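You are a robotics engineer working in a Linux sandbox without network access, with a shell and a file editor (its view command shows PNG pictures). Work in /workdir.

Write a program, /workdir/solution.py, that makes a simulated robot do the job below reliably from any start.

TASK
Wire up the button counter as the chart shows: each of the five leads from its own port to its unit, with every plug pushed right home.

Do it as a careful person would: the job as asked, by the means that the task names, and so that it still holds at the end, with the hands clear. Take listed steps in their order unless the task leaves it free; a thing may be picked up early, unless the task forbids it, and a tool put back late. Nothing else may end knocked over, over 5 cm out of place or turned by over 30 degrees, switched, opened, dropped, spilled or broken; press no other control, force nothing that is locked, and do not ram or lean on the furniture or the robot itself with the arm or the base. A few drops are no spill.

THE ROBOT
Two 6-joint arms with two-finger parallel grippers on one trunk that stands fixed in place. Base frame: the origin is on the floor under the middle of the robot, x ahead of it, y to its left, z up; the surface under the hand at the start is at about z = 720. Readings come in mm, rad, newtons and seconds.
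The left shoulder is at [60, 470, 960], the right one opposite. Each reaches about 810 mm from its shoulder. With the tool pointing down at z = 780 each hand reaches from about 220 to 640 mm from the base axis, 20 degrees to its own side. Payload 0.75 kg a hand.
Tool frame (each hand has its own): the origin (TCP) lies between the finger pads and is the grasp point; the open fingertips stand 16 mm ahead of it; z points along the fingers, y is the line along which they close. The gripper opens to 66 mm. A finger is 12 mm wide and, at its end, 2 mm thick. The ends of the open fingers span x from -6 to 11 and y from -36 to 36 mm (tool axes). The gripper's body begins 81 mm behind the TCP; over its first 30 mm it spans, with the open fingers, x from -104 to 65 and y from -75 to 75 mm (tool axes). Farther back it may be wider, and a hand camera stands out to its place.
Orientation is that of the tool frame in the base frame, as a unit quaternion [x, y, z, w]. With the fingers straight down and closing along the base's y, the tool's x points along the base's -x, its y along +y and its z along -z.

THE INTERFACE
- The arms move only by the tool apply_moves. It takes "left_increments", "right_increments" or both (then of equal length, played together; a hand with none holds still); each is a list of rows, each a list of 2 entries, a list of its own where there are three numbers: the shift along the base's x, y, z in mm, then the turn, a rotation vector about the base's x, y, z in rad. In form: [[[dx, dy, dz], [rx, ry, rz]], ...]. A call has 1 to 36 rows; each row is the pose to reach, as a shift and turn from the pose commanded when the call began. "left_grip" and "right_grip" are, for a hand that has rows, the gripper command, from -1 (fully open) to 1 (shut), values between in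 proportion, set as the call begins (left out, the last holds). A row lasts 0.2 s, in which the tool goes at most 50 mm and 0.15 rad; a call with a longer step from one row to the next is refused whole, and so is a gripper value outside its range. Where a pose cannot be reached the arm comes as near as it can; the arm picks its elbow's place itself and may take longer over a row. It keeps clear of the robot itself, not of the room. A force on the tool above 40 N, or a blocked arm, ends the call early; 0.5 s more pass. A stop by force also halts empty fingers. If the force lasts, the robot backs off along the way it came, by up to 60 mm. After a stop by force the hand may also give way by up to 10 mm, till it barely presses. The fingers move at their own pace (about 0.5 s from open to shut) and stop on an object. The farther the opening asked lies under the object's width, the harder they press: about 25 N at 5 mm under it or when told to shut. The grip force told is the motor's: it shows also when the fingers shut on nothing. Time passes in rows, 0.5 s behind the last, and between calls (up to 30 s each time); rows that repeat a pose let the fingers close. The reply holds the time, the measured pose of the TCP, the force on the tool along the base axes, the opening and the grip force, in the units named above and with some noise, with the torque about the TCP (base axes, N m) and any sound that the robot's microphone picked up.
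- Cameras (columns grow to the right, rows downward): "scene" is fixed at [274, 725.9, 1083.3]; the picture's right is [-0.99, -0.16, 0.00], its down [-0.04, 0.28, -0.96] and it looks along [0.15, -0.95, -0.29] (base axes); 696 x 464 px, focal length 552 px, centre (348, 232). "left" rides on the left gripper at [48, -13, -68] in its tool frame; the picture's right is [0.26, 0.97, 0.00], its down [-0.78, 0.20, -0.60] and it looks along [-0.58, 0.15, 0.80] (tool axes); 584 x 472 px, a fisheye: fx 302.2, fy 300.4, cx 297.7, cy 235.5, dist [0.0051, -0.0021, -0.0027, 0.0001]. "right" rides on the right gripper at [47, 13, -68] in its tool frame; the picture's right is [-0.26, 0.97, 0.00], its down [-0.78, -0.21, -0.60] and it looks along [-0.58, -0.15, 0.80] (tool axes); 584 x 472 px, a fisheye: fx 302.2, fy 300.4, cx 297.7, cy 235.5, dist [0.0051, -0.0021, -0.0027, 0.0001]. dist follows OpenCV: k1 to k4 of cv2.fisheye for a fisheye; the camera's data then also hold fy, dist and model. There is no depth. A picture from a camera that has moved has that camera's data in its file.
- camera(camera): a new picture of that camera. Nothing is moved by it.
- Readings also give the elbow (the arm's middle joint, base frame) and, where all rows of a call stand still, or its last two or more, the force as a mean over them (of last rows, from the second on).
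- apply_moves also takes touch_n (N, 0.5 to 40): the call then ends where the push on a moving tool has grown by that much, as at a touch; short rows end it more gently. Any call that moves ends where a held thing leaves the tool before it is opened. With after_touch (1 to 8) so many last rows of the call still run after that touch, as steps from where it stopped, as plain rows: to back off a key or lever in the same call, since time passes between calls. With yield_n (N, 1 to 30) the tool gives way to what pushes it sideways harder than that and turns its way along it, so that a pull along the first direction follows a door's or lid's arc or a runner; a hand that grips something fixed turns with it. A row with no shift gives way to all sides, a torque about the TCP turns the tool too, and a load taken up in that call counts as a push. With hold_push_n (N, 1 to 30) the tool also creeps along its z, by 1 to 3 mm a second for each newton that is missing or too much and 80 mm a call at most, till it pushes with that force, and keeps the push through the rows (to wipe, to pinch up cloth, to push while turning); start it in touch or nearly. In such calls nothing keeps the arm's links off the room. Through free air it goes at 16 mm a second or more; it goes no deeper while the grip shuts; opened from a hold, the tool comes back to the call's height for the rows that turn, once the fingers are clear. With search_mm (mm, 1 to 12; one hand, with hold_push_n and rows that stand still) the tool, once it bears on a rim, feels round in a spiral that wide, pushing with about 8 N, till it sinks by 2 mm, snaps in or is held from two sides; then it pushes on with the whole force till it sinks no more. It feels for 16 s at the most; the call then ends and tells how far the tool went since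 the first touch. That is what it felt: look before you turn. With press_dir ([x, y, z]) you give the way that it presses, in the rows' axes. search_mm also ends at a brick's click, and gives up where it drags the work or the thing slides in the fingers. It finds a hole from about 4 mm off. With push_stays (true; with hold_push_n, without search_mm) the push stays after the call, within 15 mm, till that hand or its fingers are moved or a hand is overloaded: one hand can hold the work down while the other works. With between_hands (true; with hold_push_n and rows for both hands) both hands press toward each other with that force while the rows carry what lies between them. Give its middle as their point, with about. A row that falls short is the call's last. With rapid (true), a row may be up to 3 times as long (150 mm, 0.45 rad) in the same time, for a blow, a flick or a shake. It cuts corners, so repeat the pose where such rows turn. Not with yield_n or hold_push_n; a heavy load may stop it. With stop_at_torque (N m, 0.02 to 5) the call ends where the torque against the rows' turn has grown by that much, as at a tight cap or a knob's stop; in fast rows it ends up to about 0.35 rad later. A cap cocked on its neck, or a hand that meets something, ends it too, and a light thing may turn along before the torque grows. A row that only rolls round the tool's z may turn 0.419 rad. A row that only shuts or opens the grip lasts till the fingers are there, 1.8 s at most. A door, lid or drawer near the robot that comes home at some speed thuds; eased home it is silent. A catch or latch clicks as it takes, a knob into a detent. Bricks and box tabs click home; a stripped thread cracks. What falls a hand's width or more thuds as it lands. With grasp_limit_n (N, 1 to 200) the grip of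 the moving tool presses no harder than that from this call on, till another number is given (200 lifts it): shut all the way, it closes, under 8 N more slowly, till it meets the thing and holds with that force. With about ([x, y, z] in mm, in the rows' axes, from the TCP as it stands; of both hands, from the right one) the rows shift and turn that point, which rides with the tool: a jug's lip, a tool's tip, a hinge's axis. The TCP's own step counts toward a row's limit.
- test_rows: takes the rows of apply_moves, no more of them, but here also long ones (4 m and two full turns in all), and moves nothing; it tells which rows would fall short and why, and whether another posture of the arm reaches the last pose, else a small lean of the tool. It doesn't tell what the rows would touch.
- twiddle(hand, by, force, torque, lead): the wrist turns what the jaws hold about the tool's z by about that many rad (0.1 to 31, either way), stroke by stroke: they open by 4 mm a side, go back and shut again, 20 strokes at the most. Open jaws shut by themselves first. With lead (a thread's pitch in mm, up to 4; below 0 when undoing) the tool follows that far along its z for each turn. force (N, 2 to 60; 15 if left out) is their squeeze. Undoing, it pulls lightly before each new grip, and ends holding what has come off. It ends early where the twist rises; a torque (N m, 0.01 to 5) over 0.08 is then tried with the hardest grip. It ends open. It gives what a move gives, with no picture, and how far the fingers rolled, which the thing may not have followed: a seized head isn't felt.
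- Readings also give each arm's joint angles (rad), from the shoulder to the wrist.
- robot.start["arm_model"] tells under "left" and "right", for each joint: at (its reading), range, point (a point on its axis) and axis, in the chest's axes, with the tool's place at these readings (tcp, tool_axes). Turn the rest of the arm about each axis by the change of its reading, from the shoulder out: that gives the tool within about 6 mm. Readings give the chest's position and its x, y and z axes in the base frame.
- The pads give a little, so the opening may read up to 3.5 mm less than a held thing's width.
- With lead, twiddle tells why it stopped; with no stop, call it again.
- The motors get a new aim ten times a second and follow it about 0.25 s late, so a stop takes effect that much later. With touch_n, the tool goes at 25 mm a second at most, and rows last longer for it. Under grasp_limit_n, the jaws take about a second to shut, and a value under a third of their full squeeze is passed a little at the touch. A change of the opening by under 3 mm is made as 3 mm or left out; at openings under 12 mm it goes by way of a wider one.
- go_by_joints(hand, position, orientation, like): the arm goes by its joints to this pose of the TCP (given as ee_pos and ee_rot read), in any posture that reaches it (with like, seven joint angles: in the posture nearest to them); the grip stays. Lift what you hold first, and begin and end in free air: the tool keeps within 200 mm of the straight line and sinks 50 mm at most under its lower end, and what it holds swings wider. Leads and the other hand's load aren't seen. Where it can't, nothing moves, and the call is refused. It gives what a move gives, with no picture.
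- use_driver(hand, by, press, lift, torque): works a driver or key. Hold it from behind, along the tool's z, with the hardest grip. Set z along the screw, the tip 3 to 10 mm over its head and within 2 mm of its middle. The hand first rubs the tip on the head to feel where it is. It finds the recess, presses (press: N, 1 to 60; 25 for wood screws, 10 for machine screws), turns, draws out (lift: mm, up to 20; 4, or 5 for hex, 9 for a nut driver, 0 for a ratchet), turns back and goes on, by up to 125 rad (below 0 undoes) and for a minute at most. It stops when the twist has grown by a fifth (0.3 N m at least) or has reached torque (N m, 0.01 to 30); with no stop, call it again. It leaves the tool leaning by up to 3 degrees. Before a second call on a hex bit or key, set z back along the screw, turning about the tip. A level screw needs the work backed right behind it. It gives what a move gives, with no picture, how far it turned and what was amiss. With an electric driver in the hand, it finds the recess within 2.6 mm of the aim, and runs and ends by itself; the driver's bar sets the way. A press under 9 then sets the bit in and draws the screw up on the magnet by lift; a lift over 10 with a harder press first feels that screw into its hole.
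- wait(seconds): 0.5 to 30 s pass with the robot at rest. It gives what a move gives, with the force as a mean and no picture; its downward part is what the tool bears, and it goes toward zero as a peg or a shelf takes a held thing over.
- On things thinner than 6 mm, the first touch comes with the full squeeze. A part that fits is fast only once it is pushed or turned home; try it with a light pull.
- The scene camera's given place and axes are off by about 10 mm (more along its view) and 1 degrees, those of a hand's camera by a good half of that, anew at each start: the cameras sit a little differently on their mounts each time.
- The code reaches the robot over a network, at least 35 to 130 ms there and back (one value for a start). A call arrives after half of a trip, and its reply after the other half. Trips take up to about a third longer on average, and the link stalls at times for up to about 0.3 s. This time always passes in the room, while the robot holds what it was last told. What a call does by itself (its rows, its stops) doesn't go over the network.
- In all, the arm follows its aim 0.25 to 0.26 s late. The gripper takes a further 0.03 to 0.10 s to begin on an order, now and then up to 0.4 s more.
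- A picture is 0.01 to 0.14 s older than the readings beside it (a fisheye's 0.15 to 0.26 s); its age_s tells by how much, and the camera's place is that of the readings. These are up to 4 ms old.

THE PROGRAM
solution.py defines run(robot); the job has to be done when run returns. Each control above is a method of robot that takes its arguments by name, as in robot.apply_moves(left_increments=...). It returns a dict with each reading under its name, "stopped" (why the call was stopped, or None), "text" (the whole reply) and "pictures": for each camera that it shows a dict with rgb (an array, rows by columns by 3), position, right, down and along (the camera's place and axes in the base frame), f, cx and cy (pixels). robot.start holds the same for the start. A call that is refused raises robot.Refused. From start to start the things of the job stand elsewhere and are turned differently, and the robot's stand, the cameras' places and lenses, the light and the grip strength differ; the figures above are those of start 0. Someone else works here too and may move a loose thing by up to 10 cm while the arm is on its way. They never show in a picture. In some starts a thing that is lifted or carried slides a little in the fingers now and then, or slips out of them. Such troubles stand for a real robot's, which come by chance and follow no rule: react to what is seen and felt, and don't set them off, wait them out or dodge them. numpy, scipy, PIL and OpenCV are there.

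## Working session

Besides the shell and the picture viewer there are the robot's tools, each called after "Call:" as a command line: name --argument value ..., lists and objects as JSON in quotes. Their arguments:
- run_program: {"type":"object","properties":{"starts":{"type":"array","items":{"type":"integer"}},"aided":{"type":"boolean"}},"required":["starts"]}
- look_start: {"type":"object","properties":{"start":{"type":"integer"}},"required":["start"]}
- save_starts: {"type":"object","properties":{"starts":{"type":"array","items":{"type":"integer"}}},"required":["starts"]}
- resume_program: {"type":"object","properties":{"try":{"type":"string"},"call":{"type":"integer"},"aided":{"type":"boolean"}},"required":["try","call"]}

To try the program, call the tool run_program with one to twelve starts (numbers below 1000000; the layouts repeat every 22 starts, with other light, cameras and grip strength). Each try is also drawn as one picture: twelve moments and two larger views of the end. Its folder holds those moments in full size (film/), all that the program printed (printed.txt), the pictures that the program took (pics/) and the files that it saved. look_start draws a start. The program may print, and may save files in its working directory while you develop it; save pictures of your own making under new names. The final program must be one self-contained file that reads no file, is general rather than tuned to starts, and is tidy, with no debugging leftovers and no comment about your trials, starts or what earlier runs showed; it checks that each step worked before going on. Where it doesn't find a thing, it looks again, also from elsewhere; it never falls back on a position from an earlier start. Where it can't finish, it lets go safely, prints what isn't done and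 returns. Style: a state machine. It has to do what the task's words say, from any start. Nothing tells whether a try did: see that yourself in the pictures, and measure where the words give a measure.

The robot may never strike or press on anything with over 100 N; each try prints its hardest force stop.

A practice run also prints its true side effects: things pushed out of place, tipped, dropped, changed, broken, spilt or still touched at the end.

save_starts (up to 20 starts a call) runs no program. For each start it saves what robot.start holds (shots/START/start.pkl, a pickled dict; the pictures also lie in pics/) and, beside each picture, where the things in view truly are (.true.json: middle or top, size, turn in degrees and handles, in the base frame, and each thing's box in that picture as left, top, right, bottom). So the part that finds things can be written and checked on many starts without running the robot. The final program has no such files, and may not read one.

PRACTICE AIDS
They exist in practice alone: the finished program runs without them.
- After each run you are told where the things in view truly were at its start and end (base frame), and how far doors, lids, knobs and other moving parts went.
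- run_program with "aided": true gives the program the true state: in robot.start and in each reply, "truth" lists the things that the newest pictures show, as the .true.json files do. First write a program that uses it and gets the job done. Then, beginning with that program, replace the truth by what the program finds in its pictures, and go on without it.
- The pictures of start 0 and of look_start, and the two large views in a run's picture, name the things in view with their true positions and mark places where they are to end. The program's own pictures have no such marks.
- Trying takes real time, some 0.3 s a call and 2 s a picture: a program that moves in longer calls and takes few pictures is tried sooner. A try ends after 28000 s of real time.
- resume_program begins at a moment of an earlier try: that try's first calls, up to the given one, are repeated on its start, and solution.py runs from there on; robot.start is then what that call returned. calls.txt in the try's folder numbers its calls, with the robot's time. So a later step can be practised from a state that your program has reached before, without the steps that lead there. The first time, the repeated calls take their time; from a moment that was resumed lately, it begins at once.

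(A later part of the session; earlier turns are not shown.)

```bash
cd /workdir && cat src/f_job.py
```

```text
# ---------------------------------------------------------------- the job

# Poses of the hands (x, y, z, yaw, lean): for learning the arms' errors from the print, and for overlooking the table.
TOURS = {
    "right": [(-110, -40, 60, 0, 42), (-90, -60, 40, 75, 25), (-90, -150, 60, 5, 35),
              (-80, -40, 40, -45, 25), (-70, -10, 25, 10, 35), (-70, -270, 60, -10, 25)],
    "left": [(-110, 130, 60, -15, 42), (-90, 110, 40, -65, 25), (-80, 200, 70, -5, 38),
             (-80, 160, 40, 25, 30), (-70, 100, 25, -10, 38), (-70, 300, 60, -10, 35)],
}
OVERLOOKS = [(x, y, 210, 0, lean) for y in (-330, -60, 230) for x, lean in ((-150, 10), (-240, 0))]

# Where a pin is aimed, try after try, in steps of what its socket forgives.
AIMS = [(0, 0), (0, 0), (0, -1), (0, 1), (1, 0), (-1, 0), (0.7, 1.7), (-0.7, -1.7), (-0.7, 1.7), (0.7, -1.7)]
# How far a pin's tip rises when the soft joints begin to push.
TIP_RISE = 1.2

# How a plug is worked in, row by row, as a lift and a roll (degrees): a round one is twisted, a keyed one rocked.
TWIST = [(-1, 4), (-1, 7), (0, 3), (1, -4), (1, -7), (0, -3), (0, 0)]
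ROCK = [(-2, 0), (-2, 0), (2, 0), (2, 0), (-2, 0), (-2, 0), (2, 0), (2, 0), (0, 0)]
STILL = [(0, 0)] * 2


class Seating:
    """A plug that is in a port: how to hold and see it, the push that snapped it home, and how far it stands out."""

    def __init__(self, plan, hold, roll):
        lean = np.degrees(np.arcsin(hold[2, 0]))
        self.plan, self.hold, self.roll = plan, inv(shift(-17) @ turn(0, 180 - lean) @ shift(z=-13)), roll
        self.view = shift(-5, 0, 5) @ at_port(plan.port, roll=roll) @ inv(self.hold) @ shift(z=-60)
        self.snap_force, self.gap, self.pushes = None, 0.0, 0
        self.home = self.checked = self.strained = self.missed = False


class Job:
    """The state machine. Each state is a method that returns the next one."""

    MOST_STEPS, MOST_CHOICES, MOST_BLIND_SURVEYS, MOST_PUSHES = 600, 110, 4, 5
    HARDEST_PUSH, HARDEST_AT_RIM = 25.0, 16.0

    def __init__(self, robot):
        self.rig, self.table = Rig(robot), Table()
        self.wanted, self.seatings = {lead: list(lead.ports) for lead in LEADS}, {}
        self.planner = Planner(self.rig.arms, self.table, self.wanted)
        self.arm, self.focus, self.blind_surveys, self.stirred = self.rig.arms[1], np.array([-150, 230]), 0, False
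        # The plug at hand: its pose in the tool, the tool's pose where it was lifted, and how putting it in goes.
        self.plan = self.hold = self.lifted = self.aim = self.snap_force = None
        self.roll, self.misses, self.choices, self.way = 0, 0, 0, 1

    def run(self):
        state = self.calibrate
        for _ in range(self.MOST_STEPS):
            try:
                state = state()
            except self.rig.robot.Refused as refusal:
                print("A call was refused:", refusal)
                state = self.recover
            if state is None:
                break
        self.finish()

    # -- helpers

    @property
    def lead(self):
        return self.plan.plug.lead

    def park(self):
        self.arm.travel(hand_pose(-200, 70 + 400 * self.arm.sign, 170, 0, 25), opening=66)

    def use(self, arm):
        """One arm works at a time, while the other waits at its own side."""
        if arm is not self.arm:
            self.park()
            self.arm = arm
        return arm

    def look_at_table(self):
        picture = self.arm.look()
        camera = self.arm.camera(picture)
        self.table.update(picture, camera, self.wanted)
        for port, seating in self.seatings.items():
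            seating.missed |= not seating.checked and vacant(picture, camera, seating.plan.plug.lead, port)
        return picture

    def unfinished(self):
        """Whether a port is still empty, and it is worth going on."""
        patient = self.choices <= self.MOST_CHOICES and self.blind_surveys <= self.MOST_BLIND_SURVEYS
        return patient and any(self.wanted.values())

    def confirm(self, point):
        """Whether a plug of the lead at hand is known to lie at a point; it then counts as inspected."""
        seen = [plug for plug in self.table.plugs_of(self.lead) if plug.near(point, 25)]
        for plug in seen:
            plug.inspected = True
        return bool(seen)

    def holds_plug(self):
        return self.arm.width > BODY_HEIGHT - 2.5

    def holds_upright(self):
        """Whether a plug is held, and a keyed one not on its side."""
        return self.arm.width > self.lead.width - 3

    def holds_anything(self):
        return self.arm.width > 0.35

    def let_go(self):
        """Opens the fingers a little and draws them off along their length."""
        self.arm.grip(max(self.arm.width, self.lead.width) + 10)
        self.arm.move(self.arm.pose @ shift(z=-60))

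    def lay(self, tool):
        """Lays what is held on the table with the tool at about this pose, and looks where the plug has got to."""
        arm = self.arm
        tool = shift(z=max(0.5, 1 - PORT_HEIGHT - apply(tool, np.vstack(fingers(30)))[:, 2].min())) @ tool
        self.focus = (tool @ self.hold @ BODY_MIDDLE)[:2, 3]
        if not arm.travel(shift(z=25) @ tool, height=40) and self.holds_anything():
            return False
        arm.move(tool)
        self.let_go()
        arm.move(tool @ shift(z=-90), opening=50)
        self.look_at_table()
        self.confirm(self.focus)
        return True

    def setback(self):
        self.planner.setbacks.append(self.plan)

    def note_tug(self):
        """What was carried has caught on something, so any plug that was home may have been pulled."""
        for seating in self.seatings.values():
            seating.strained = True

    def tip(self):
        """Where the held plug's tip is: how deep in the port, and how far (y, z) aside of its middle."""
        return apply(self.arm.pose @ self.hold, [self.lead.pin, 0, 0]) - [0, self.plan.port.y, 0]

    def on_line(self):
        return self.holds_plug() and np.linalg.norm(self.tip()[1:]) < 5.8

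    def tool_at(self, depth, y=0.0, z=0.0, roll=0.0):
        """The tool's pose that puts the held plug's tip there."""
        return at_port(self.plan.port, depth - self.lead.pin, y, z, self.roll + roll) @ inv(self.hold)

    def press(self, force, still=False, aim=(0, 0)):
        """Pushes the held plug on, and listens for its snap. Returns how deep it is."""
        depth, motion = max(self.tip()[0], 0) + 1, STILL if still else ROCK if self.lead.keyed else TWIST
        poses = [self.tool_at(depth, aim[0], aim[1] + lift, roll) for lift, roll in motion]
        self.arm.press(poses, [0, self.plan.port.y, 0], force)
        if self.arm.reply.get("heard") and self.tip()[0] > self.lead.pin - 5:
            self.snap_force = self.snap_force or force
        return self.tip()[0]

    def ease_off(self):
        self.arm.press([self.arm.pose], [0, self.plan.port.y, 0], 0)

    def seated(self):
        """The pose of the plug in the port at hand by a new picture, or None if none is seen there."""
        picture = self.arm.look()
        self.rig.sight(picture)
        return fit_seated(picture, self.lead, at_port(self.plan.port, roll=self.roll))

    # -- states

    def calibrate(self):
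        """Each hand looks at the units' print from several sides, and again from elsewhere if it sees too little."""
        for arm in self.rig.arms:
            self.use(arm)
            for offset in (shift(), shift(-25, -20 * arm.sign, 15), shift(-10, 30 * arm.sign, 30)):
                if len(arm.sightings) < Arm.SIGHTINGS_NEEDED:
                    for view in TOURS[arm.side]:
                        arm.travel(offset @ hand_pose(*view), height=0, opening=66)
                        self.rig.sight(arm.look())
            if len(arm.sightings) < Arm.SIGHTINGS_NEEDED:
                print("The counter and its units were not found.")
                return None
        return self.survey

    def survey(self):
        """Overlooks the table till all loose plugs are known, and at least once after the leads were `stirred`.

        A hidden plug is sought along its cable. Each survey that follows a fruitless one looks from other places.
        """
        offset = shift(0, 45 * (-1) ** self.blind_surveys, -60) if self.blind_surveys else shift()
        yaw = 25 * ((self.blind_surveys + 1) // 2) * (-1) ** self.blind_surveys
        for x, y, z, _, lean in sorted(OVERLOOKS, key=lambda view: np.hypot(*(view[:2] - self.focus))):
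            if not self.stirred and len(self.table.plugs) == sum(map(len, self.wanted.values())):
                break
            self.use(self.rig.arms[int(y > 100)]).travel(offset @ hand_pose(x, y, z, yaw, lean), opening=66)
            self.look_at_table()
            self.stirred = False
        for lead, ports in self.wanted.items():
            known = [plug.middle for plug in self.table.plugs_of(lead)]
            known += [np.array([-70, port.y]) for port in lead.ports if port not in ports]
            if len(known) < 2:
                self.table.trace_end(lead, *known)
        return self.choose

    def choose(self):
        self.choices += 1
        if not self.unfinished() or any(seating.missed for seating in self.seatings.values()):
            return self.check
        plan = self.planner.choose(self.arm)
        if plan is None:
            self.blind_surveys += 1
            for lead in LEADS:
                self.table.forget(lead)
            return self.survey
        self.plan, self.focus = plan, plan.plug.middle[:2]
        return self.approach if plan.plug.inspected else self.inspect

    def inspect(self):
        """Looks at the chosen plug from above: is it still there, and what lies around it?"""
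        plug = self.plan.plug
        self.table.plugs[self.table.plugs.index(plug)] = Plug(plug.lead, plug.lying)
        if not self.use(self.plan.arm).travel(self.plan.tool @ shift(z=-90), opening=50):
            self.setback()
            return self.survey
        self.rig.sight(self.look_at_table())
        if self.confirm(plug.middle):
            return self.choose
        self.setback()
        return self.survey

    def approach(self):
        """Comes down toward the plug or its cable, and corrects the aim by a close look."""
        plug, grasp, arm = self.plan.plug, self.plan.grasp, self.use(self.plan.arm)
        plug.inspected = False
        arm.travel(self.plan.tool @ shift(z=-90), opening=grasp.opening(self.lead))
        for height in (80, 45) if grasp.by_cable else (35,):
            arm.move(self.plan.tool @ shift(z=-height))
            if grasp.by_cable:
                self.look_at_table()
                spot = self.table.align(self.lead, self.plan.spot)
            else:
                picture = arm.look()
                pose, share = fit_lying(picture, arm.camera(picture), self.lead, plug.pose, [2, 2, 1.5, 6, 3, 4])
                spot = Plug(self.lead, pose).lying @ shift(-grasp.back) if share > 0.35 else None
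            if spot is None or collides(grasp.tool(self.lead, spot) @ shift(z=-3), 0):
                self.setback()
                arm.move(self.plan.tool @ shift(z=-90))
                return self.survey
            self.plan = self.plan._replace(spot=spot)
        return self.grasp

    def grasp(self):
        """Sets the fingers down on both sides, shuts them and checks what they have got."""
        arm, lead, grasp, tool = self.arm, self.lead, self.plan.grasp, self.plan.tool
        for height in (22, 10, 0):
            arm.move(tool @ shift(z=-height))
        if arm.pose[2, 3] - tool[2, 3] > 1:
            arm.move(shift(z=-0.5) @ tool)
        shut = arm.pose[2, 3] - tool[2, 3] < 7 and arm.grip(0) and arm.width < np.hypot(lead.width, BODY_HEIGHT)
        if not (shut and (self.holds_anything() if grasp.by_cable else self.holds_plug())):
            self.setback()
            self.let_go()
            return self.survey
        self.hold = squared(inv(arm.pose) @ self.plan.spot @ shift(grasp.back), grasp)
        alone = self.plan.direct or arm.width < lead.width - 0.4 and not (grasp.by_cable or grasp.flip)
        self.plan = self.plan._replace(direct=alone and self.holds_upright() and gripped_well(self.hold, 4))
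        for seating in self.seatings.values():
            seating.checked = False
        self.table.forget(lead)
        self.stirred = True
        return self.lift

    def lift(self):
        """Draws the plug from under any lead that lies on it, raises it, and looks whether it came free."""
        arm, tool = self.arm, self.plan.tool
        self.lifted, self.misses = shift(*self.plan.slide) @ tool, 0
        arm.move(shift(z=5) @ tool)
        if not arm.travel(shift(z=6) @ self.lifted, height=-50):
            self.lifted = tool
            return self.put_back
        if not arm.travel(shift(z=75 if self.plan.direct else 55) @ self.lifted, height=-50):
            return self.put_back
        if self.holds_plug() and not self.plan.grasp.by_cable and draped(arm.look(), self.lead, self.hold):
            return self.put_back
        return self.present if self.plan.direct else self.set_down

    def present(self):
        """Holds the plug in front of its port and measures how it sits in the fingers."""
        arm, lead, port = self.arm, self.lead, self.plan.port
        cost, self.roll = best_roll(arm, lead, port, self.hold)
        if cost == np.inf or self.misses == len(AIMS) or not self.holds_upright():
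            return self.set_down
        if not arm.travel(showing(lead, port, self.roll) @ inv(self.hold), height=0 if self.misses else 45):
            return self.put_back
        hold, share = fit_held(arm.look(), lead, self.hold)
        if share < 0.3 or not self.holds_upright():
            return self.set_down
        self.hold = hold
        fit = gripped_well(hold, 5) and arm.strain(self.tool_at(lead.pin)) < 1.2
        return self.line_up if fit and not collides(self.tool_at(lead.pin - 4), lead.width) else self.set_down

    def line_up(self):
        """Brings the pin up to the socket."""
        arm, forgiven = self.arm, 1.2 if self.lead.keyed else 2.0
        target = self.aim = np.array(AIMS[self.misses]) * forgiven - [0, TIP_RISE]
        arm.move(self.tool_at(-45, target[0], target[1] + 5), self.tool_at(-24, *target))
        if not arm.reached(self.tool_at(-24)):
            return self.put_back
        self.rig.sight(arm.look())
        for again in range(4):
            for depth in (-24, -13, -3)[not again:]:
                arm.move(self.tool_at(depth, *target))
            miss = self.tip()[1:] - self.aim
            if np.linalg.norm(miss) < forgiven / 2 or not self.holds_plug():
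                break
            target = np.clip(target - 0.7 * miss, -10, 10)
        self.snap_force = None
        return self.enter if self.on_line() else self.back_off

    def enter(self):
        """Feels with a light push whether the pin goes in."""
        for force, least in ((4, -np.inf), (7, -np.inf), (8, 1.7), (11, 2.5), (14, 3.5)):
            depth = self.press(force, force < 8 or force == 8 and self.lead.keyed, self.aim)
            if depth < least or not self.on_line():
                return self.back_off
            if depth > 4.5:
                break
        return self.push

    def push(self):
        """Works the plug in, harder whenever it stalls, till it snaps home; one more push then beds it."""
        seating, depth, force, stalls = self.seatings.get(self.plan.port), self.tip()[0], 10.0, 0
        hardest = self.HARDEST_PUSH
        if seating and seating.snap_force and seating.gap < 5:
            force, stalls = seating.snap_force, 1
            hardest = min(hardest, force + (3 if seating.gap < 2 else 6))
        while not self.snap_force and stalls < 3 and depth < self.lead.pin + 4 and self.on_line():
            gain = self.press(force) - depth
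            depth += gain
            if gain < 1.5 and not self.snap_force:
                limit = hardest if seating or depth > self.lead.pin - 7 else self.HARDEST_AT_RIM
                stalls += force >= limit and gain < 0.7
                force = min(force + 3, limit)
        if self.snap_force:
            self.press(force)
        return self.release if self.snap_force or seating else self.back_off

    def back_off(self):
        """Draws a plug back that didn't snap home. One that resists this or has left the fingers may be in its port."""
        self.ease_off()
        if self.holds_plug():
            self.arm.move(shift(-max(self.tip()[0], 0) - 18) @ self.arm.pose)
        self.misses += 1
        return self.present if self.tip()[0] < 1 and self.holds_plug() else self.release

    def release(self):
        """Eases off, lets go and looks whether the plug is home."""
        arm, lead, port = self.arm, self.lead, self.plan.port
        self.ease_off()
        if port in self.wanted[lead]:
            self.wanted[lead].remove(port)
            self.seatings[port] = Seating(self.plan, self.hold, self.roll)
        seating, held, felt = self.seatings[port], self.holds_plug(), np.clip(lead.pin - self.tip()[0], 0, lead.pin)
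        self.let_go()
        arm.move(seating.view, opening=50)
        pose = self.seated()
        if pose is None and not held and seating.pushes:
            self.wanted[lead] = [other for other in lead.ports if other is port or other in self.wanted[lead]]
            del self.seatings[port]
            return self.recover
        seating.gap, seating.pushes = felt if pose is None else -pose[0, 3], seating.pushes + 1
        seating.snap_force = self.snap_force or seating.snap_force
        near = 3 if seating.snap_force else 0.8 if seating.pushes > 1 else -np.inf
        seating.home, seating.strained = seating.gap < near and (held or pose is not None), False
        self.focus, self.blind_surveys = np.array([-150, np.mean([other.y for other in lead.ports])]), 0
        return self.survey if seating.home or seating.pushes >= self.MOST_PUSHES else self.reseat

    def reseat(self):
        """Takes hold of a plug that may stand out of its port, to push it again."""
        seating = self.seatings[self.plan.port]
        self.hold, self.snap_force = seating.hold, None
        arm, tool = self.use(self.plan.arm), self.tool_at(self.lead.pin - seating.gap)
        arm.travel(tool @ shift(z=-50), opening=self.lead.width + 12)
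        for height in (25, 12, 0):
            arm.move(tool @ shift(z=-height))
        arm.grip(0)
        return self.push if self.holds_plug() else self.release

    def set_down(self):
        """Lays the held plug on a clear spot, to be taken anew."""
        if not self.holds_anything():
            return self.put_back
        way = self.way * (self.holds_plug() and not self.holds_upright())
        place = self.planner.place(self.plan, self.hold, self.lifted @ self.hold, way)
        if place is None or not self.lay(place @ inv(self.hold)):
            return self.put_back
        return self.turn_over if way else self.survey

    def turn_over(self):
        """Lays a keyed plug that stands on its side flat. If its cable's twist undoes that, the other way is next."""
        arm, lead = self.arm, self.lead
        options = [(self.planner.turning_cost(arm, lead, plug.lying, way) + 2 * (way != self.way), plug, way)
                   for plug in self.table.plugs_of(lead) if plug.near(self.focus, 40) for way in (1, -1)]
        cost, plug, way = min(options, key=lambda option: option[0], default=(np.inf, None, 0))
        if cost == np.inf:
            return self.survey
        arm.move(*[turning(lead, plug.lying, way)[0] @ shift(z=-height) for height in (90, 45)], opening=40)
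        picture = arm.look()
        pose, share = fit_plug(picture, arm.camera(picture), lead.on_side, plug.pose, [2, 2, 1.5, 6, 3, 4])
        if share > 0.5:
            take, *rest, last = turning(lead, Plug(lead, shift(z=-2) @ pose).lying, way)
            for height in (22, 10, 0):
                arm.move(take @ shift(z=-height), opening=16)
            if arm.grip(0) and self.holds_anything() and not self.holds_plug() and arm.move(*rest, pace=20):
                self.way = -way
                arm.move(last)
            arm.grip(arm.width + 8)
        arm.move(arm.pose @ shift(z=-90))
        self.table.forget(lead)
        return self.survey

    def put_back(self):
        """Returns a plug that has caught on something to where it was lifted, which takes the strain off."""
        self.setback()
        self.note_tug()
        return self.survey if self.holds_anything() and self.lay(self.lifted) else self.recover

    def recover(self):
        """After a plug was lost from the fingers: gets clear and seeks it."""
        self.focus = self.arm.pose[:2, 3]
        self.arm.grip(max(self.arm.width + 8, 26))
        self.arm.move(shift(z=max(0, 70 - self.arm.pose[2, 3])) @ self.arm.pose)
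        if self.plan:
            self.table.forget(self.lead)
        return self.survey

    def check(self):
        """Looks at a port whose plug was missed in a picture, and at the end at all; in any doubt it pushes again."""
        for port, seating in sorted(self.seatings.items(), key=lambda item: (item[1].plan.arm.sign, item[0].y)):
            if seating.checked or self.unfinished() and not seating.missed:
                continue
            seating.checked, seating.missed, self.plan, self.roll = True, False, seating.plan, seating.roll
            self.use(seating.plan.arm).travel(seating.view, height=40, opening=50)
            pose = self.seated()
            seating.gap = 0.0 if pose is None else -pose[0, 3]
            seating.home = not (pose is None or seating.strained) and seating.gap < 1 and abs(heading(pose)) < 3
            if not seating.home:
                return self.reseat
        return self.survey if self.unfinished() else None

    def finish(self):
        if self.arm.squeeze > 5 and self.holds_anything():
            self.ease_off()
            if self.tip()[0] < 1:
                self.lay(self.lifted)
            if self.arm.squeeze > 5:
                self.let_go()
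        self.park()
        missing = [f"{lead.colour} lead at {port.name}" for lead in LEADS for port in lead.ports
                   if port not in self.seatings or not self.seatings[port].home]
        print("Not pushed home: " + ", ".join(missing) if missing else "All five leads are plugged in.")


def run(robot):
    Job(robot).run()
```

```bash
cd /workdir && cat src/a_geometry.py src/b_board.py
```

```text
"""Wires up the button counter: five leads, each from its own port to its unit, with every plug pushed home.

The hands' cameras first find the board by the print on the units' fronts, which also teaches the errors
of the arms' readings. Then, plug by plug, the program finds it on the table by its colour, takes it,
measures how it sits in the fingers, feels it into its port and pushes till it snaps home. A plug that lies
awkwardly or under another lead is first laid somewhere handier. At the end every port is checked again.
The state machine is the class Job.
"""

from itertools import groupby, product
from typing import NamedTuple

import cv2
import numpy as np
from scipy.spatial.transform import Rotation

# ---------------------------------------------------------------- geometry
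# Lengths are in mm. A pose is a 4 x 4 matrix.

UP = np.array([0.0, 0.0, 1.0])


def pose_of(rotation=np.eye(3), position=(0, 0, 0)):
    pose = np.eye(4)
    pose[:3, :3], pose[:3, 3] = rotation, position
    return pose


def shift(x=0.0, y=0.0, z=0.0):
    return pose_of(position=(x, y, z))


def turn(yaw=0.0, pitch=0.0, roll=0.0):
    """A turn about z, then y, then x, in degrees."""
    return pose_of(Rotation.from_euler("ZYX", [yaw, pitch, roll], degrees=True).as_matrix())


def inv(pose):
    return pose_of(pose[:3, :3].T, -pose[:3, :3].T @ pose[:3, 3])


def apply(pose, points):
    return np.asarray(points, float) @ pose[:3, :3].T + pose[:3, 3]


def twist(step):
    """The pose that a shift and a rotation vector (six numbers) stand for."""
    return pose_of(cv2.Rodrigues(np.array(step[3:6], float))[0], step[:3])


def untwist(pose):
    return np.r_[pose[:3, 3], Rotation.from_matrix(pose[:3, :3]).as_rotvec()]


def unit(vectors):
    return vectors / (np.linalg.norm(vectors, axis=-1, keepdims=True) + 1e-12)


def heading(pose):
    """The direction of a pose's x axis on the table, in degrees."""
    return np.degrees(np.arctan2(pose[1, 0], pose[0, 0]))


def solve(residuals, start, spread, soft=1.0, rounds=6):
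    """Robust Gauss-Newton fit of parameters that are expected within `spread` of zero.

    `residuals` gives one row for each measurement, in units of its noise.
    Returns the parameters, their covariance and the size of each row's misfit.
    """
    x, spread = np.array(start, float), np.asarray(spread, float)
    for _ in range(rounds):
        r = residuals(x)
        r = r.reshape(len(r), -1)
        weight = np.repeat(1 / (1 + (r ** 2).sum(1) / soft ** 2), r.shape[1])
        jac = np.array([(residuals(x + 1e-3 * step).ravel() - r.ravel()) * 1e3 for step in np.diag(spread)])
        normal = (jac * weight) @ jac.T + np.eye(len(x))
        x -= spread * np.linalg.solve(normal, (jac * weight) @ r.ravel() + x / spread)
    r = residuals(x)
    return x, np.linalg.inv(normal) * np.outer(spread, spread), np.linalg.norm(r.reshape(len(r), -1), axis=1)


class Picture:
    """A hand camera's picture with its fisheye lens. Points are given in the camera's own frame."""

    def __init__(self, data):
        self.rgb = data["rgb"].astype(np.float32)
        self.grey, self.tints = self.rgb.mean(2), {}
        self.focal = np.array([data["f"], data["fy"]])
        self.centre = np.array([data["cx"], data["cy"]])
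        self.dist = np.r_[np.asarray(data["dist"])[::-1], 1.0]
        axes = Rotation.from_matrix(np.array([data["right"], data["down"], data["along"]]).T)
        self.read_pose = pose_of(axes.as_matrix(), data["position"])

    def project(self, points):
        radius = np.hypot(points[..., 0], points[..., 1]) + 1e-9
        angle = np.arctan2(radius, points[..., 2])
        bent = np.where(angle < 1.3, np.polyval(self.dist, angle ** 2), 2.0) * angle
        return points[..., :2] * (bent / radius)[..., None] * self.focal + self.centre

    def rays(self, pixels):
        flat = (np.asarray(pixels, float) - self.centre) / self.focal
        bent = np.linalg.norm(flat, axis=-1, keepdims=True) + 1e-9
        angle = bent
        for _ in range(4):
            angle = bent / np.polyval(self.dist, angle ** 2)
        return np.concatenate([flat * np.sin(angle) / bent, np.cos(angle)], -1)

    def shows(self, pixels, margin=4):
        """Which pixels lie inside both the frame and the lens's circle."""
        size = np.array(self.grey.shape[::-1])
        inside = np.all((pixels >= margin) & (pixels < size - margin), -1)
        return inside & (np.linalg.norm(pixels - self.centre, axis=-1) < 1.04 * self.focal[0] - margin)

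    def sample(self, pixels, image=None):
        pixels = np.ascontiguousarray(pixels, np.float32)
        return cv2.remap(self.grey if image is None else image, pixels, None, cv2.INTER_LINEAR,
                         borderMode=cv2.BORDER_REPLICATE)


def summit(values):
    """The place of an array's highest value, to a fraction of a cell, and that value."""
    index = np.unravel_index(np.argmax(values), values.shape)
    place = np.array(index, float)
    for axis, i in enumerate(index):
        if 0 < i < values.shape[axis] - 1:
            a, b, c = (values[index[:axis] + (i + k,) + index[axis + 1:]] for k in (-1, 0, 1))
            place[axis] += 0.5 * (a - c) / min(a - 2 * b + c, -1e-9)
    return place, float(values[index])


# ---------------------------------------------------------------- the board
# Board frame: the origin is the mouth of the POWER port, x runs into the units' common
# front plane, y to the left and z up.

PORT_HEIGHT = 45.5

# Strokes of the capitals printed on the units: advance and polylines, in percent of their height.
GLYPHS = {
    "A": (105, [[14, 6, 52, 94, 91, 6], [30, 33, 75, 33]]),
    "B": (105, [[20, 8, 20, 92, 65, 92, 80, 84, 82, 66, 62, 52, 20, 52],
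                [62, 52, 84, 42, 88, 26, 80, 13, 62, 8, 20, 8]]),
    "C": (105, [[88, 72, 76, 88, 55, 93, 32, 87, 19, 68, 16, 50, 19, 32, 32, 13, 55, 7, 77, 13, 89, 30]]),
    "D": (105, [[20, 8, 20, 92, 52, 92, 76, 83, 88, 62, 88, 38, 76, 17, 52, 8, 20, 8]]),
    "E": (97, [[81, 92, 20, 92, 20, 8, 83, 8], [20, 51, 76, 51]]),
    "F": (89, [[75, 92, 20, 92, 20, 8], [20, 48, 73, 48]]),
    "G": (113, [[90, 74, 78, 88, 56, 93, 32, 87, 19, 68, 16, 50, 19, 32, 33, 13, 58, 7,
                 80, 12, 94, 22, 94, 44, 64, 44]]),
    "I": (42, [[21, 8, 21, 92]]),
    "L": (89, [[20, 92, 20, 8, 76, 8]]),
    "N": (105, [[19, 8, 19, 92, 27, 92, 78, 8, 86, 8, 86, 92]]),
    "O": (113, [[56, 93, 32, 87, 19, 68, 16, 50, 19, 32, 32, 13, 56, 7,
                 81, 13, 94, 32, 97, 50, 94, 68, 81, 87, 56, 93]]),
    "P": (97, [[20, 8, 20, 92, 60, 92, 77, 85, 82, 68, 77, 51, 60, 43, 20, 43]]),
    "R": (105, [[20, 8, 20, 92, 65, 92, 82, 85, 87, 70, 82, 54, 65, 46, 20, 46], [62, 46, 88, 8]]),
    "S": (97, [[78, 77, 68, 90, 48, 94, 27, 89, 18, 74, 26, 60, 48, 52,
                72, 43, 81, 28, 72, 12, 48, 7, 25, 11, 15, 25]]),
    "T": (89, [[10, 92, 79, 92], [44, 92, 44, 8]]),
    "U": (105, [[19, 92, 19, 36, 26, 15, 52, 7, 79, 15, 86, 36, 86, 92]]),
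    "W": (137, [[12, 92, 37, 8, 69, 92, 100, 8, 125, 92]]),
    "Y": (97, [[14, 92, 48, 44, 83, 92], [48, 44, 48, 8]]),
    " ": (40, []),
}
KERNING = {"AT": -11, "TA": -11, "TO": -3, "RY": -5}

# The print: text, middle (y, z), height of the letters, and +1 for light ink or -1 for dark.
WORDS = [
    ("IN", 344.9, 17.6, 8.5, 1), ("FEEDER", 344.8, -22.7, 9.63, 1),
    ("OUT", 195.1, 17.65, 8.49, 1), ("GATE", 195.1, -22.7, 9.39, 1),
    ("GATE", 80.0, 17.7, 8.52, -1), ("FEEDER", 40.0, 17.65, 5.6, -1), ("POWER", 0.0, 17.65, 5.95, -1),
    ("PRINT", -39.9, 17.7, 7.54, -1), ("START", -80.0, 17.65, 6.98, -1), ("BUTTON COUNTER", 0.1, -22.75, 9.39, -1),
    ("OUT", -168.1, 17.65, 8.49, -1), ("START", -168.2, -22.75, 9.38, -1),
    ("USB", -268.1, 17.65, 8.49, 1), ("LABELS", -268.1, -22.7, 9.36, 1),
    ("OUT", -374.9, 17.65, 8.47, 1), ("BATTERY", -374.9, -22.7, 8.44, 1),
]

# What the hand has to keep clear of: the range in x and y and the top of the board, the units,
# the things that stand on them, the chart, the sieves beside the board, and the wall at the table's end.
OBSTACLES = np.array([
    [-9, 200, -420, 415, -33], [0, 200, -408, 400, 32], [25, 200, -310, -140, 65], [25, 200, 150, 400, 90],
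    [8, 200, 285, 403, 90], [135, 300, -200, 200, 300], [-300, 0, 430, 600, -10], [-300, 100, 580, 900, 100],
    [-600, 300, -900, -592, 900],
])


class Panel:
    """The print on the units' fronts, by which a camera finds where it is."""

    CELL, LEFT, TOP = 0.125, 440.0, 50.0

    def __init__(self):
        self.ink = np.zeros((800, 7200), np.float32)
        self.words, self.letters = [], []
        for text, y, z, height, sign in WORDS:
            scale = height / 100
            advances = [GLYPHS[c][0] + KERNING.get(text[i:i + 2], 0) for i, c in enumerate(text)]
            left = y + sum(advances) * scale / 2
            first = 0
            for word in text.split():
                half = sum(advances[first:first + len(word)]) * scale / 2
                self.words.append((left - sum(advances[:first]) * scale - half, z, half + 0.5, height / 2 + 2))
                first += len(word) + 1
            for letter, advance in zip(text, advances):
                width, strokes = GLYPHS[letter]
                for stroke in strokes:
                    self._draw(np.c_[left - np.array(stroke[::2]) * scale, z + (np.array(stroke[1::2]) - 50) * scale],
                               0.19 * height, sign)
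                if strokes:
                    self.letters.append((left - width * scale / 2, z, max(width, 90) * scale / 2, height / 2 + 1.2))
                left -= advance * scale

    def _draw(self, line, thickness, sign):
        cells = np.round(([self.LEFT, self.TOP] - line) / self.CELL * 16).astype(np.int32)
        cv2.polylines(self.ink, [cells], False, sign, int(round(thickness / self.CELL)), shift=4)

    def _template(self, ys, zs, blur):
        """The print at these places, blurred by so many mm along y and z."""
        columns, rows = (self.LEFT - ys) / self.CELL, (self.TOP - zs) / self.CELL
        c0, r0 = int(columns[0]) - 40, int(rows[0]) - 40
        patch = self.ink[r0:int(rows[-1]) + 42, c0:int(columns[-1]) + 42]
        patch = cv2.GaussianBlur(patch, (0, 0), blur[0] / self.CELL, sigmaY=blur[1] / self.CELL)
        return cv2.remap(patch, *np.meshgrid(np.float32(columns - c0), np.float32(rows - r0)), cv2.INTER_LINEAR)

    def _likeness(self, picture, view, mark, reach, cell):
        """How well a mark matches the picture at each shift within reach; None where it can't be seen."""
        y, z, half_width, half_height = mark
        probe = picture.project(apply(view, [[0, y, z], [0, y + 1, z], [0, y, z + 1]]))
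        across, upward = probe[1] - probe[0], probe[2] - probe[0]
        area = abs(across[0] * upward[1] - across[1] * upward[0]) + 1e-9
        grain = np.array([np.linalg.norm(upward), np.linalg.norm(across)]) / area
        if not picture.shows(probe[0], 8) or grain.max() > 1.7:
            return None
        n = int(np.ceil(reach / cell))
        ny, nz = int(half_width / cell) + n, int(half_height / cell) + n
        ys, zs = y - cell * np.arange(-ny, ny + 1), z - cell * np.arange(-nz, nz + 1)
        plane = np.stack(np.broadcast_arrays(0.0, ys[None, :], zs[:, None]), -1)
        seen = picture.sample(picture.project(apply(view, plane)))
        template = self._template(ys[n:-n], zs[n:-n], np.maximum(0.8 * grain, 0.5 * cell))
        return cv2.matchTemplate(seen, template, cv2.TM_CCOEFF_NORMED)

    def _match(self, picture, camera, marks, reach, cell, least):
        """The marks that are found within reach of where they are expected: board points and pixels."""
        view, points, places = inv(camera), [], []
        for mark in marks:
            likeness = self._likeness(picture, view, mark, reach, cell)
            if likeness is None:
                continue
            place, score = summit(likeness)
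            n = len(likeness) // 2
            if score > least and np.abs(place - n).max() < n:
                points.append([0, mark[0], mark[1]])
                places.append([0, mark[0] - (place[1] - n) * cell, mark[1] - (place[0] - n) * cell])
        points, places = np.reshape(points, (-1, 3)), np.reshape(places, (-1, 3))
        return points, picture.project(apply(view, places))

    def vote(self, picture, camera, reach):
        """Slides the camera along the fronts to where most words agree. Returns their support and its pose."""
        view = inv(camera)
        maps = [self._likeness(picture, view, word, reach, 1.0) for word in self.words]
        maps = [cv2.dilate(np.maximum(m - 0.4, 0), np.ones((5, 7))) * word[2] ** 0.5
                for m, word in zip(maps, self.words) if m is not None]
        if not maps:
            return 0.0, camera
        total = cv2.GaussianBlur(sum(maps), (0, 0), 1.5)
        place, support = summit(total)
        down, right = place - len(total) // 2
        return support, shift(0, right, down) @ camera

    def register(self, picture, camera, spread, stages):
        """Refines a camera's pose in the board frame. Returns it with the letters that bear it out.

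        `spread` is how far off the pose may be (mm, rad); each stage names marks and how far to seek them.
        """
        step, points, pixels = np.zeros(6), np.zeros((0, 3)), np.zeros((0, 2))
        for marks, reach in stages:
            points, pixels = self._match(picture, camera @ twist(step), marks, reach, 0.25 + reach / 20, 0.72)
            if not len(points):
                continue
            for noise in (0.25 * reach + 1, 0.3):
                step, _, misfit = solve(
                    lambda x: (picture.project(apply(inv(camera @ twist(x)), points)) - pixels) / noise,
                    step, np.repeat(spread, 3), soft=2.0, rounds=4)
            points, pixels = points[misfit < 4], pixels[misfit < 4]
        return camera @ twist(step), points, pixels

    def search(self, picture, camera, reach, turned):
        """Finds a camera's pose from a guess that may be off by up to `reach` and be `turned` by so many degrees."""
        offsets = product(np.arange(-reach, reach + 1, 12), np.arange(-reach // 60 + 1, reach // 60 + 1) * 60,
                          np.arange(-turned, turned + 1, 6))
        guesses = [shift(*camera[:3, 3] + [x, y, 0]) @ turn(yaw) @ pose_of(camera[:3, :3]) for x, y, yaw in offsets]
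        votes = sorted((self.vote(picture, guess, 45) for guess in guesses), key=lambda vote: -vote[0])
        stages = [(self.words, 8), (self.words, 8), (self.letters, 3), (self.letters, 1.5)]
        fits = [self.register(picture, pose, (20, 0.1), stages) for _, pose in votes[:3 + reach // 8]]
        return max(fits, key=lambda fit: len(fit[1]))
```

```bash
cd /workdir && cat src/c_arm.py
```

```text
# ---------------------------------------------------------------- the arms

def hand_pose(x, y, z, yaw=0.0, lean=0.0):
    """The tool's pose with the fingers pointing down, and `lean` degrees forward along the heading `yaw`."""
    return shift(x, y, z) @ turn(yaw, 180 - lean)


def loft(*sections):
    """Points that fill a solid of rectangular sections, each given as z and its ranges in x and y."""
    shares = np.linspace(0, 1, 4)
    layers = np.vstack([np.linspace(a, b, 4) for a, b in zip(sections, sections[1:])])
    return np.array([[x0 + u * (x1 - x0), y0 + v * (y1 - y0), z]
                     for z, x0, x1, y0, y1 in layers for u in shares for v in shares])


FINGER = loft((17.7, -1.3, 9, 0, 2.8), (-16, -13, 15.3, 0, 17), (-40, -27, 32, 0, 33), (-72, -27, 32, 0, 33))
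PALM = np.vstack([loft((-72, -22, 22, -78, 78), (-100, -22, 22, -78, 78)),
                  loft((-50, 30, 65, -35, 35), (-100, 30, 65, -35, 35)),
                  loft((-97, -115, 0, -28, 28), (-138, -115, 0, -28, 28)),
                  loft((-140, -42, 42, -42, 42), (-240, -42, 42, -42, 42))])


def fingers(opening):
    """Points of both fingers in the tool frame."""
    return [(FINGER + [0, opening / 2, 0]) * [1, side, 1] for side in (1, -1)]


def collides(tool, opening, obstacles=OBSTACLES):
    """Whether the hand at this pose comes too near an obstacle."""
    shape = np.vstack(fingers(opening) + [PALM])
    margin = (1.5 + 0.04 * (18 - shape[:, 2]))[:, None]
    x, y, z = apply(tool, shape).T[..., None]
    x0, x1, y0, y1, top = obstacles.T
    return bool(((x > x0 - margin) & (x < x1) & (y > y0 - margin) & (y < y1 + margin) & (z < top + margin)).any())


class Linkage:
    """The six joints of one arm, in the base frame."""

    JOINTS = [0, 1, 3, 4, 5, 6]
    SCALE = np.array([1, 1, 1, 200, 200, 200.0])

    def __init__(self, start, side):
        model = {name: np.array(value, float) for name, value in start["arm_model"][side].items()}
        chest = pose_of(Rotation.from_matrix(np.transpose(start["chest axes"])).as_matrix(), start["chest position"])
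        self.at, self.range = model["at"][self.JOINTS], model["range"][self.JOINTS]
        self.points = apply(chest, model["point"][self.JOINTS])
        self.axes = unit(model["axis"][self.JOINTS] @ chest[:3, :3].T)
        self.tool = chest @ pose_of(Rotation.from_matrix(model["tool_axes"].T).as_matrix(), model["tcp"])
        self.wrist = apply(inv(self.tool), self.points[4])
        self.screws = np.zeros((6, 4, 4))
        self.screws[:, :3, :3] = np.cross(np.eye(3), self.axes[:, None])
        self.screws[:, :3, 3] = np.cross(self.points, self.axes)

    def forward(self, angles):
        """The tool's pose, with the joints' axes and a point on each; also for many postures at once."""
        change = (angles - self.at)[..., None, None]
        links = np.eye(4) + np.sin(change) * self.screws + (1 - np.cos(change)) * (self.screws @ self.screws)
        for i in range(1, 6):
            links[..., i, :, :] = links[..., i - 1, :, :] @ links[..., i, :, :]
        axes = (links[..., :3, :3] @ self.axes[..., None])[..., 0]
        points = (links[..., :3, :3] @ self.points[..., None])[..., 0] + links[..., :3, 3]
        return links[..., 5, :, :] @ self.tool, axes, points

    def loads(self, angles):
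        """The lever, in m, with which the hand's weight bears on each joint."""
        tool, axes, points = self.forward(angles)
        hand = tool[..., None, :3, 3] - 110 * tool[..., None, :3, 2]
        return (np.cross(hand - points, -UP) * axes).sum(-1) / 1000

    def bearing(self, tool):
        """The direction from the shoulder to the wrist, and the tool's heading against it, in rad."""
        x, y, _ = apply(tool, self.wrist) - self.points[1]
        side = complex(tool[0, 1], tool[1, 1])
        return np.arctan2(y, x), np.angle(side / complex(-y, x))

    def inverse(self, tool, angles=None):
        """The posture that comes nearest to a pose, and by how many mm it misses."""
        if angles is None:
            angles = np.array([0, 0.5, 1.1, 0, 1.3, 0])
            swing, roll = np.subtract(self.bearing(tool), self.bearing(self.tool))
            angles[[0, 5]] = self.at[[0, 5]] + [swing, roll] * np.sign(self.axes[[0, 5], 2])
        for _ in range(25):
            pose, axes, points = self.forward(angles)
            miss = self.SCALE * np.r_[tool[:3, 3] - pose[:3, 3], cv2.Rodrigues(tool[:3, :3] @ pose[:3, :3].T)[0][:, 0]]
            if miss @ miss < 1e-3:
                break
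            jac = np.c_[np.cross(axes, pose[:3, 3] - points), axes] * self.SCALE
            step = np.linalg.solve(jac @ jac.T + 50 * np.eye(6), jac @ miss)
            angles = np.clip(angles + step * min(1, 0.4 / np.abs(step).max()), *self.range.T)
        return angles, np.linalg.norm(miss)


class Arm:
    """One arm with its hand and camera. Poses are true ones, in the board frame."""

    PLAY = np.array([5.5, 11.5, 8.0, 3.0, 2.5, 6.0]) / 1000
    SAG = np.array([0.0, 42.0, 34.0, 80.0, 80.0, 0.0]) / 1000
    STIFFNESS = np.array([75.0, 200, 200, 60, 80, 40])
    # A command that lies farther than this from the tool counts as a blocked arm.
    LONGEST_WINDUP = 79.0
    # The front (x) and top (z) of the robot's stand in the base frame, and what has to stay out of it.
    STAND, SHAPE = (180.0, 868.0), np.vstack(fingers(26) + [PALM])
    SIGHTINGS_NEEDED = 5
    # How large its errors may be: the joints' offsets and sag, and the camera's seat on the hand.
    ERRORS = np.r_[np.full(6, 0.035), 0.001, 0.03, 0.03, 0.05, 0.05, 0.05, 5, 5, 8, np.full(3, 0.01)]

    def __init__(self, rig, side):
        start = rig.robot.start
        self.rig, self.side, self.sign = rig, side, 1 if side == "left" else -1
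        self.linkage = Linkage(start, side)
        self.errors, self.lag, self.slack = np.zeros(len(self.ERRORS)), np.zeros(6), np.zeros(6)
        self.lens = Picture(start["pictures"][side])
        self.mount = inv(self.linkage.tool) @ self.lens.read_pose
        self.sightings = []
        self._read(start)

    def _read(self, reply):
        self.reply = reply
        self.width, self.squeeze = reply[self.side + "_grip_width"], reply[self.side + "_grasp_force"]
        self.force = np.array(reply[self.side + "_force"], float)
        tool = pose_of(Rotation.from_quat(reply[self.side + "_ee_rot"]).as_matrix(), reply[self.side + "_ee_pos"])
        self.angles = self.linkage.inverse(tool, np.array(reply[self.side + "_joint angles"])[Linkage.JOINTS])[0]

    def _bend(self, angles, errors):
        return errors[:6] + errors[6:12] * self.linkage.loads(angles)

    def camera_in_base(self, angles, errors):
        return self.linkage.forward(angles + self._bend(angles, errors))[0] @ self.mount @ twist(errors[12:])

    @property
    def seat(self):
        """The camera's pose in the tool frame."""
        return self.mount @ twist(self.errors[12:])

    @property
    def pose(self):
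        return inv(self.rig.board) @ self.linkage.forward(self.angles + self._bend(self.angles, self.errors))[0]

    def posture(self, pose):
        """The joints' readings at a pose, and by how many mm they miss it."""
        angles, miss = self.linkage.inverse(self.rig.board @ pose)
        return angles - self._bend(angles, self.errors), miss

    def strain(self, pose):
        """0 for a pose within easy reach, 1 at the limit of what is safely reached, more beyond."""
        wrist = apply(self.rig.board @ pose, self.linkage.wrist) - self.linkage.points[1]
        stretch = (np.linalg.norm(wrist) - 540) / 48
        if stretch > 1.3:
            return stretch
        angles, miss = self.posture(pose)
        if (apply(self._command(angles, 0), self.SHAPE)[:, ::2] < self.STAND).all(1).any():
            return np.inf
        spare = np.minimum(angles - self.linkage.range[:, 0], self.linkage.range[:, 1] - angles)
        return max(0, miss, stretch, (0.4 - spare[[0, 1, 3, 4, 5]].min()) / 0.3, (0.55 - angles[4]) / 0.3,
                   (abs(angles[3]) - 1.3) / 0.6)

    def _command(self, angles, lag):
        """The pose to command so that the joints rest at these readings."""
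        return self.linkage.forward(angles + lag - self.SAG * self.linkage.loads(angles))[0]

    def _run(self, path, lags, opening=None, **options):
        """One call: a row for each posture, aimed beyond it by its lag. False if it was stopped."""
        before, first = self.angles, self._command(self.angles, self.lag)
        rows = [[(pose[:3, 3] - first[:3, 3]).tolist(), untwist(pose @ inv(first))[3:].tolist()]
                for pose in self._command(np.array(path), np.array(lags))]
        if opening is not None:
            options[self.side + "_grip"] = 1 - opening / 33
        self._read(self.rig.robot.apply_moves(**{self.side + "_increments": rows}, **options))
        if "measured" in (self.reply["stopped"] or ""):
            self.lag = self.SAG * self.linkage.loads(self.angles)
        elif self.reply["stopped"]:
            self.lag = np.clip(self.lag + self.angles - before, -self.PLAY, self.PLAY) / 2
        else:
            self.lag = path[-1] + lags[-1] - self.angles
        return not self.reply["stopped"]

    def _line(self, start, end, pace, ease):
        """Postures between two others that keep the tool on a straight line, `pace` mm apart."""
        poses = self.linkage.forward(np.array([start, end]))[0]
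        length = max(np.linalg.norm(poses[1, :3, 3] - poses[0, :3, 3]), 2.8 * pace * np.linalg.norm(end - start), 0.1)
        tail = [length - rest for rest in (0.45 * pace, 0.1 * pace, 0) if rest == 0 or ease and length > 2 * rest]
        shares = np.r_[np.linspace(0, tail[0], int(tail[0] / pace) + 2)[1:], tail[1:]][:, None] / length
        path, places = start + shares * (end - start), poses[0, :3, 3] + shares * (poses[1, :3, 3] - poses[0, :3, 3])
        for _ in range(3):
            tools, axes, points = self.linkage.forward(path)
            jac = np.cross(axes[:, :3], tools[:, None, :3, 3] - points[:, :3]).swapaxes(1, 2)
            path[:, :3] += np.linalg.solve(jac, (places - tools[:, :3, 3])[..., None])[..., 0]
        return list(path)

    def _drag(self, lag, change):
        """How far the joints trail their aim after a change of their angles, through friction."""
        way = np.sign(change) * (np.abs(change) > 0.05 * self.PLAY)
        return np.where(way != 0, way * np.maximum(way * lag, 0.85 * self.PLAY), lag)

    def move(self, *poses, pace=32.0, **options):
        """Goes through the poses, aiming beyond them by the joints' friction. False if it was stopped."""
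        self.lag = np.clip(self.lag, -1.3 * self.PLAY, 1.3 * self.PLAY)
        line = [self.angles]
        for pose in poses:
            line += self._line(line[-1], self.posture(pose)[0], pace, pose is poses[-1])
        states = [np.array([self.angles, self.lag])]
        for angles in line[1:]:
            lag = self._drag(states[-1][1], angles - states[-1][0])
            step = untwist(inv(self._command(*states[-1])) @ self._command(angles, lag))
            parts = int(max(np.linalg.norm(step[:3]) / 46, np.linalg.norm(step[3:]) / 0.138)) + 1
            states += list(np.linspace(states[-1], [angles, lag], parts + 1)[1:])
        states = np.array(states[1:] + states[-1:])
        done = all(self._run(*states[i:i + 36].swapaxes(0, 1), **options) for i in range(0, len(states), 36))
        self.slack = np.clip(self.lag, -self.PLAY, self.PLAY)
        return done

    def travel(self, pose, height=70.0, **options):
        """Goes up, over and down to a pose. False if it didn't get there."""
        ends = [self.pose, pose]
        if np.linalg.norm(untwist(inv(pose) @ self.pose) * [1, 1, 1, 100, 100, 100]) < 50:
            ends = []
        way = [shift(z=height - end[2, 3]) @ end for end in ends if end[2, 3] < height - 5]
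        if self.move(*way, pose, pace=42, **options) and not self.reached(pose):
            self.move(pose)
        return self.reached(pose)

    def reached(self, pose):
        return np.linalg.norm(self.pose[:3, 3] - pose[:3, 3]) < 12

    def press(self, poses, point, force):
        """Goes through the poses, a row each, while it pushes with a force along the board's x at a point.

        The joints are soft, so each is wound up by what its share of that force bends it.
        """
        states = [np.array([self.angles, self.lag])]
        for pose in poses:
            angles = self.posture(pose)[0]
            _, axes, points = self.linkage.forward(angles)
            levers = np.cross(axes, apply(self.rig.board, point) - points) @ self.rig.board[:3, 0] / 1000
            give = levers / self.STIFFNESS
            softness = np.linalg.norm((self._command(angles, give) - self._command(angles, 0))[:3, 3])
            self.slack = self._drag(self.slack, angles - states[-1][0]) if force else np.zeros(6)
            state = np.array([angles, self.slack + give * min(force, self.LONGEST_WINDUP / softness)])
            parts = 1 + int(np.abs((state - states[-1]).sum(0)).max() / (0.04 if len(states) == 1 else 0.1))
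            states += list(np.linspace(states[-1], state, parts + 1)[1:])
        return self._run(*np.array(states[1:] + states[-1:]).swapaxes(0, 1))

    def grip(self, opening):
        """Moves the fingers alone."""
        return self._run([self.angles] * 3, [self.lag] * 3, opening)

    def look(self):
        """A picture, which also knows the posture it was taken in and where the fingers leave it free."""
        picture = Picture(self.rig.robot.camera(camera=self.side)["pictures"][self.side])
        picture.angles = self.linkage.inverse(picture.read_pose @ inv(self.mount), self.angles)[0]
        picture.arm, picture.free = self, np.ones_like(picture.grey)
        for finger in fingers(self.width):
            pixels = picture.project(apply(inv(self.seat), finger[finger[:, 2] > -41]))
            cv2.fillConvexPoly(picture.free, cv2.convexHull(pixels.astype(np.int32)), 0)
        picture.free[330:] = 0
        picture.free = cv2.erode(picture.free, np.ones((11, 11)))
        return picture

    def camera(self, picture):
        return inv(self.rig.board) @ self.camera_in_base(picture.angles, self.errors)


class Rig:
    """Both arms and the board, with the errors of their readings learnt from sightings of the print."""

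    USUAL_BOARD = shift(520, -70, 720 + PORT_HEIGHT)
    BOARD_SPREAD = [100, 100, 5, 0.2]

    def __init__(self, robot):
        self.robot, self.panel = robot, Panel()
        self.board_offset = np.zeros(4)
        self.arms = [Arm(self, "right"), Arm(self, "left")]

    def _board(self, offset):
        return self.USUAL_BOARD @ twist([*offset[:3], 0, 0, offset[3]])

    @property
    def board(self):
        return self._board(self.board_offset)

    def calibrate(self):
        """Fits the board's place and the arms' errors to all sightings."""
        batches = []
        for arm, part in zip(self.arms, np.split(np.arange(4, 4 + 2 * len(Arm.ERRORS)), 2)):
            if arm.sightings:
                angles, points, pixels = zip(*arm.sightings)
                index = np.repeat(np.arange(len(points)), [len(p) for p in points])
                batches.append((arm, part, np.array(angles), index, np.vstack(points), np.vstack(pixels)))

        def residuals(x):
            rows = []
            for arm, part, angles, index, points, pixels in batches:
                cameras = arm.camera_in_base(angles, x[part])[index]
                rays = np.einsum("nij,ni->nj", cameras[:, :3, :3], apply(self._board(x), points) - cameras[:, :3, 3])
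                rows.append(arm.lens.project(rays) - pixels)
            return np.vstack(rows)

        x = np.concatenate([self.board_offset] + [arm.errors for arm in self.arms])
        spread = np.concatenate([self.BOARD_SPREAD] + [Arm.ERRORS for _ in self.arms])
        for soft in (30, 2):
            x = solve(residuals, x, spread, soft, rounds=2)[0]
        self.board_offset = x[:4]
        self.arms[0].errors, self.arms[1].errors = np.split(x[4:], 2)

    def sight(self, picture):
        """Finds the print in a picture and learns from it. Returns how many letters were found."""
        arm, panel = picture.arm, self.panel
        camera, known = arm.camera(picture), len(arm.sightings)
        if known >= Arm.SIGHTINGS_NEEDED:
            found, least = panel.register(picture, camera, (2, 0.01), [(panel.letters, 3), (panel.letters, 1.5)]), 3
        elif known:
            found, least = panel.search(picture, camera, 12, 6 if known < 3 else 0), 11
        else:
            found, least = panel.search(picture, camera, 48 if self.board_offset.any() else 72, 6), 22
        _, points, pixels = found
        if len(points) >= least:
            arm.sightings.append((picture.angles, points, pixels))
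            self.calibrate()
        return len(points)
```

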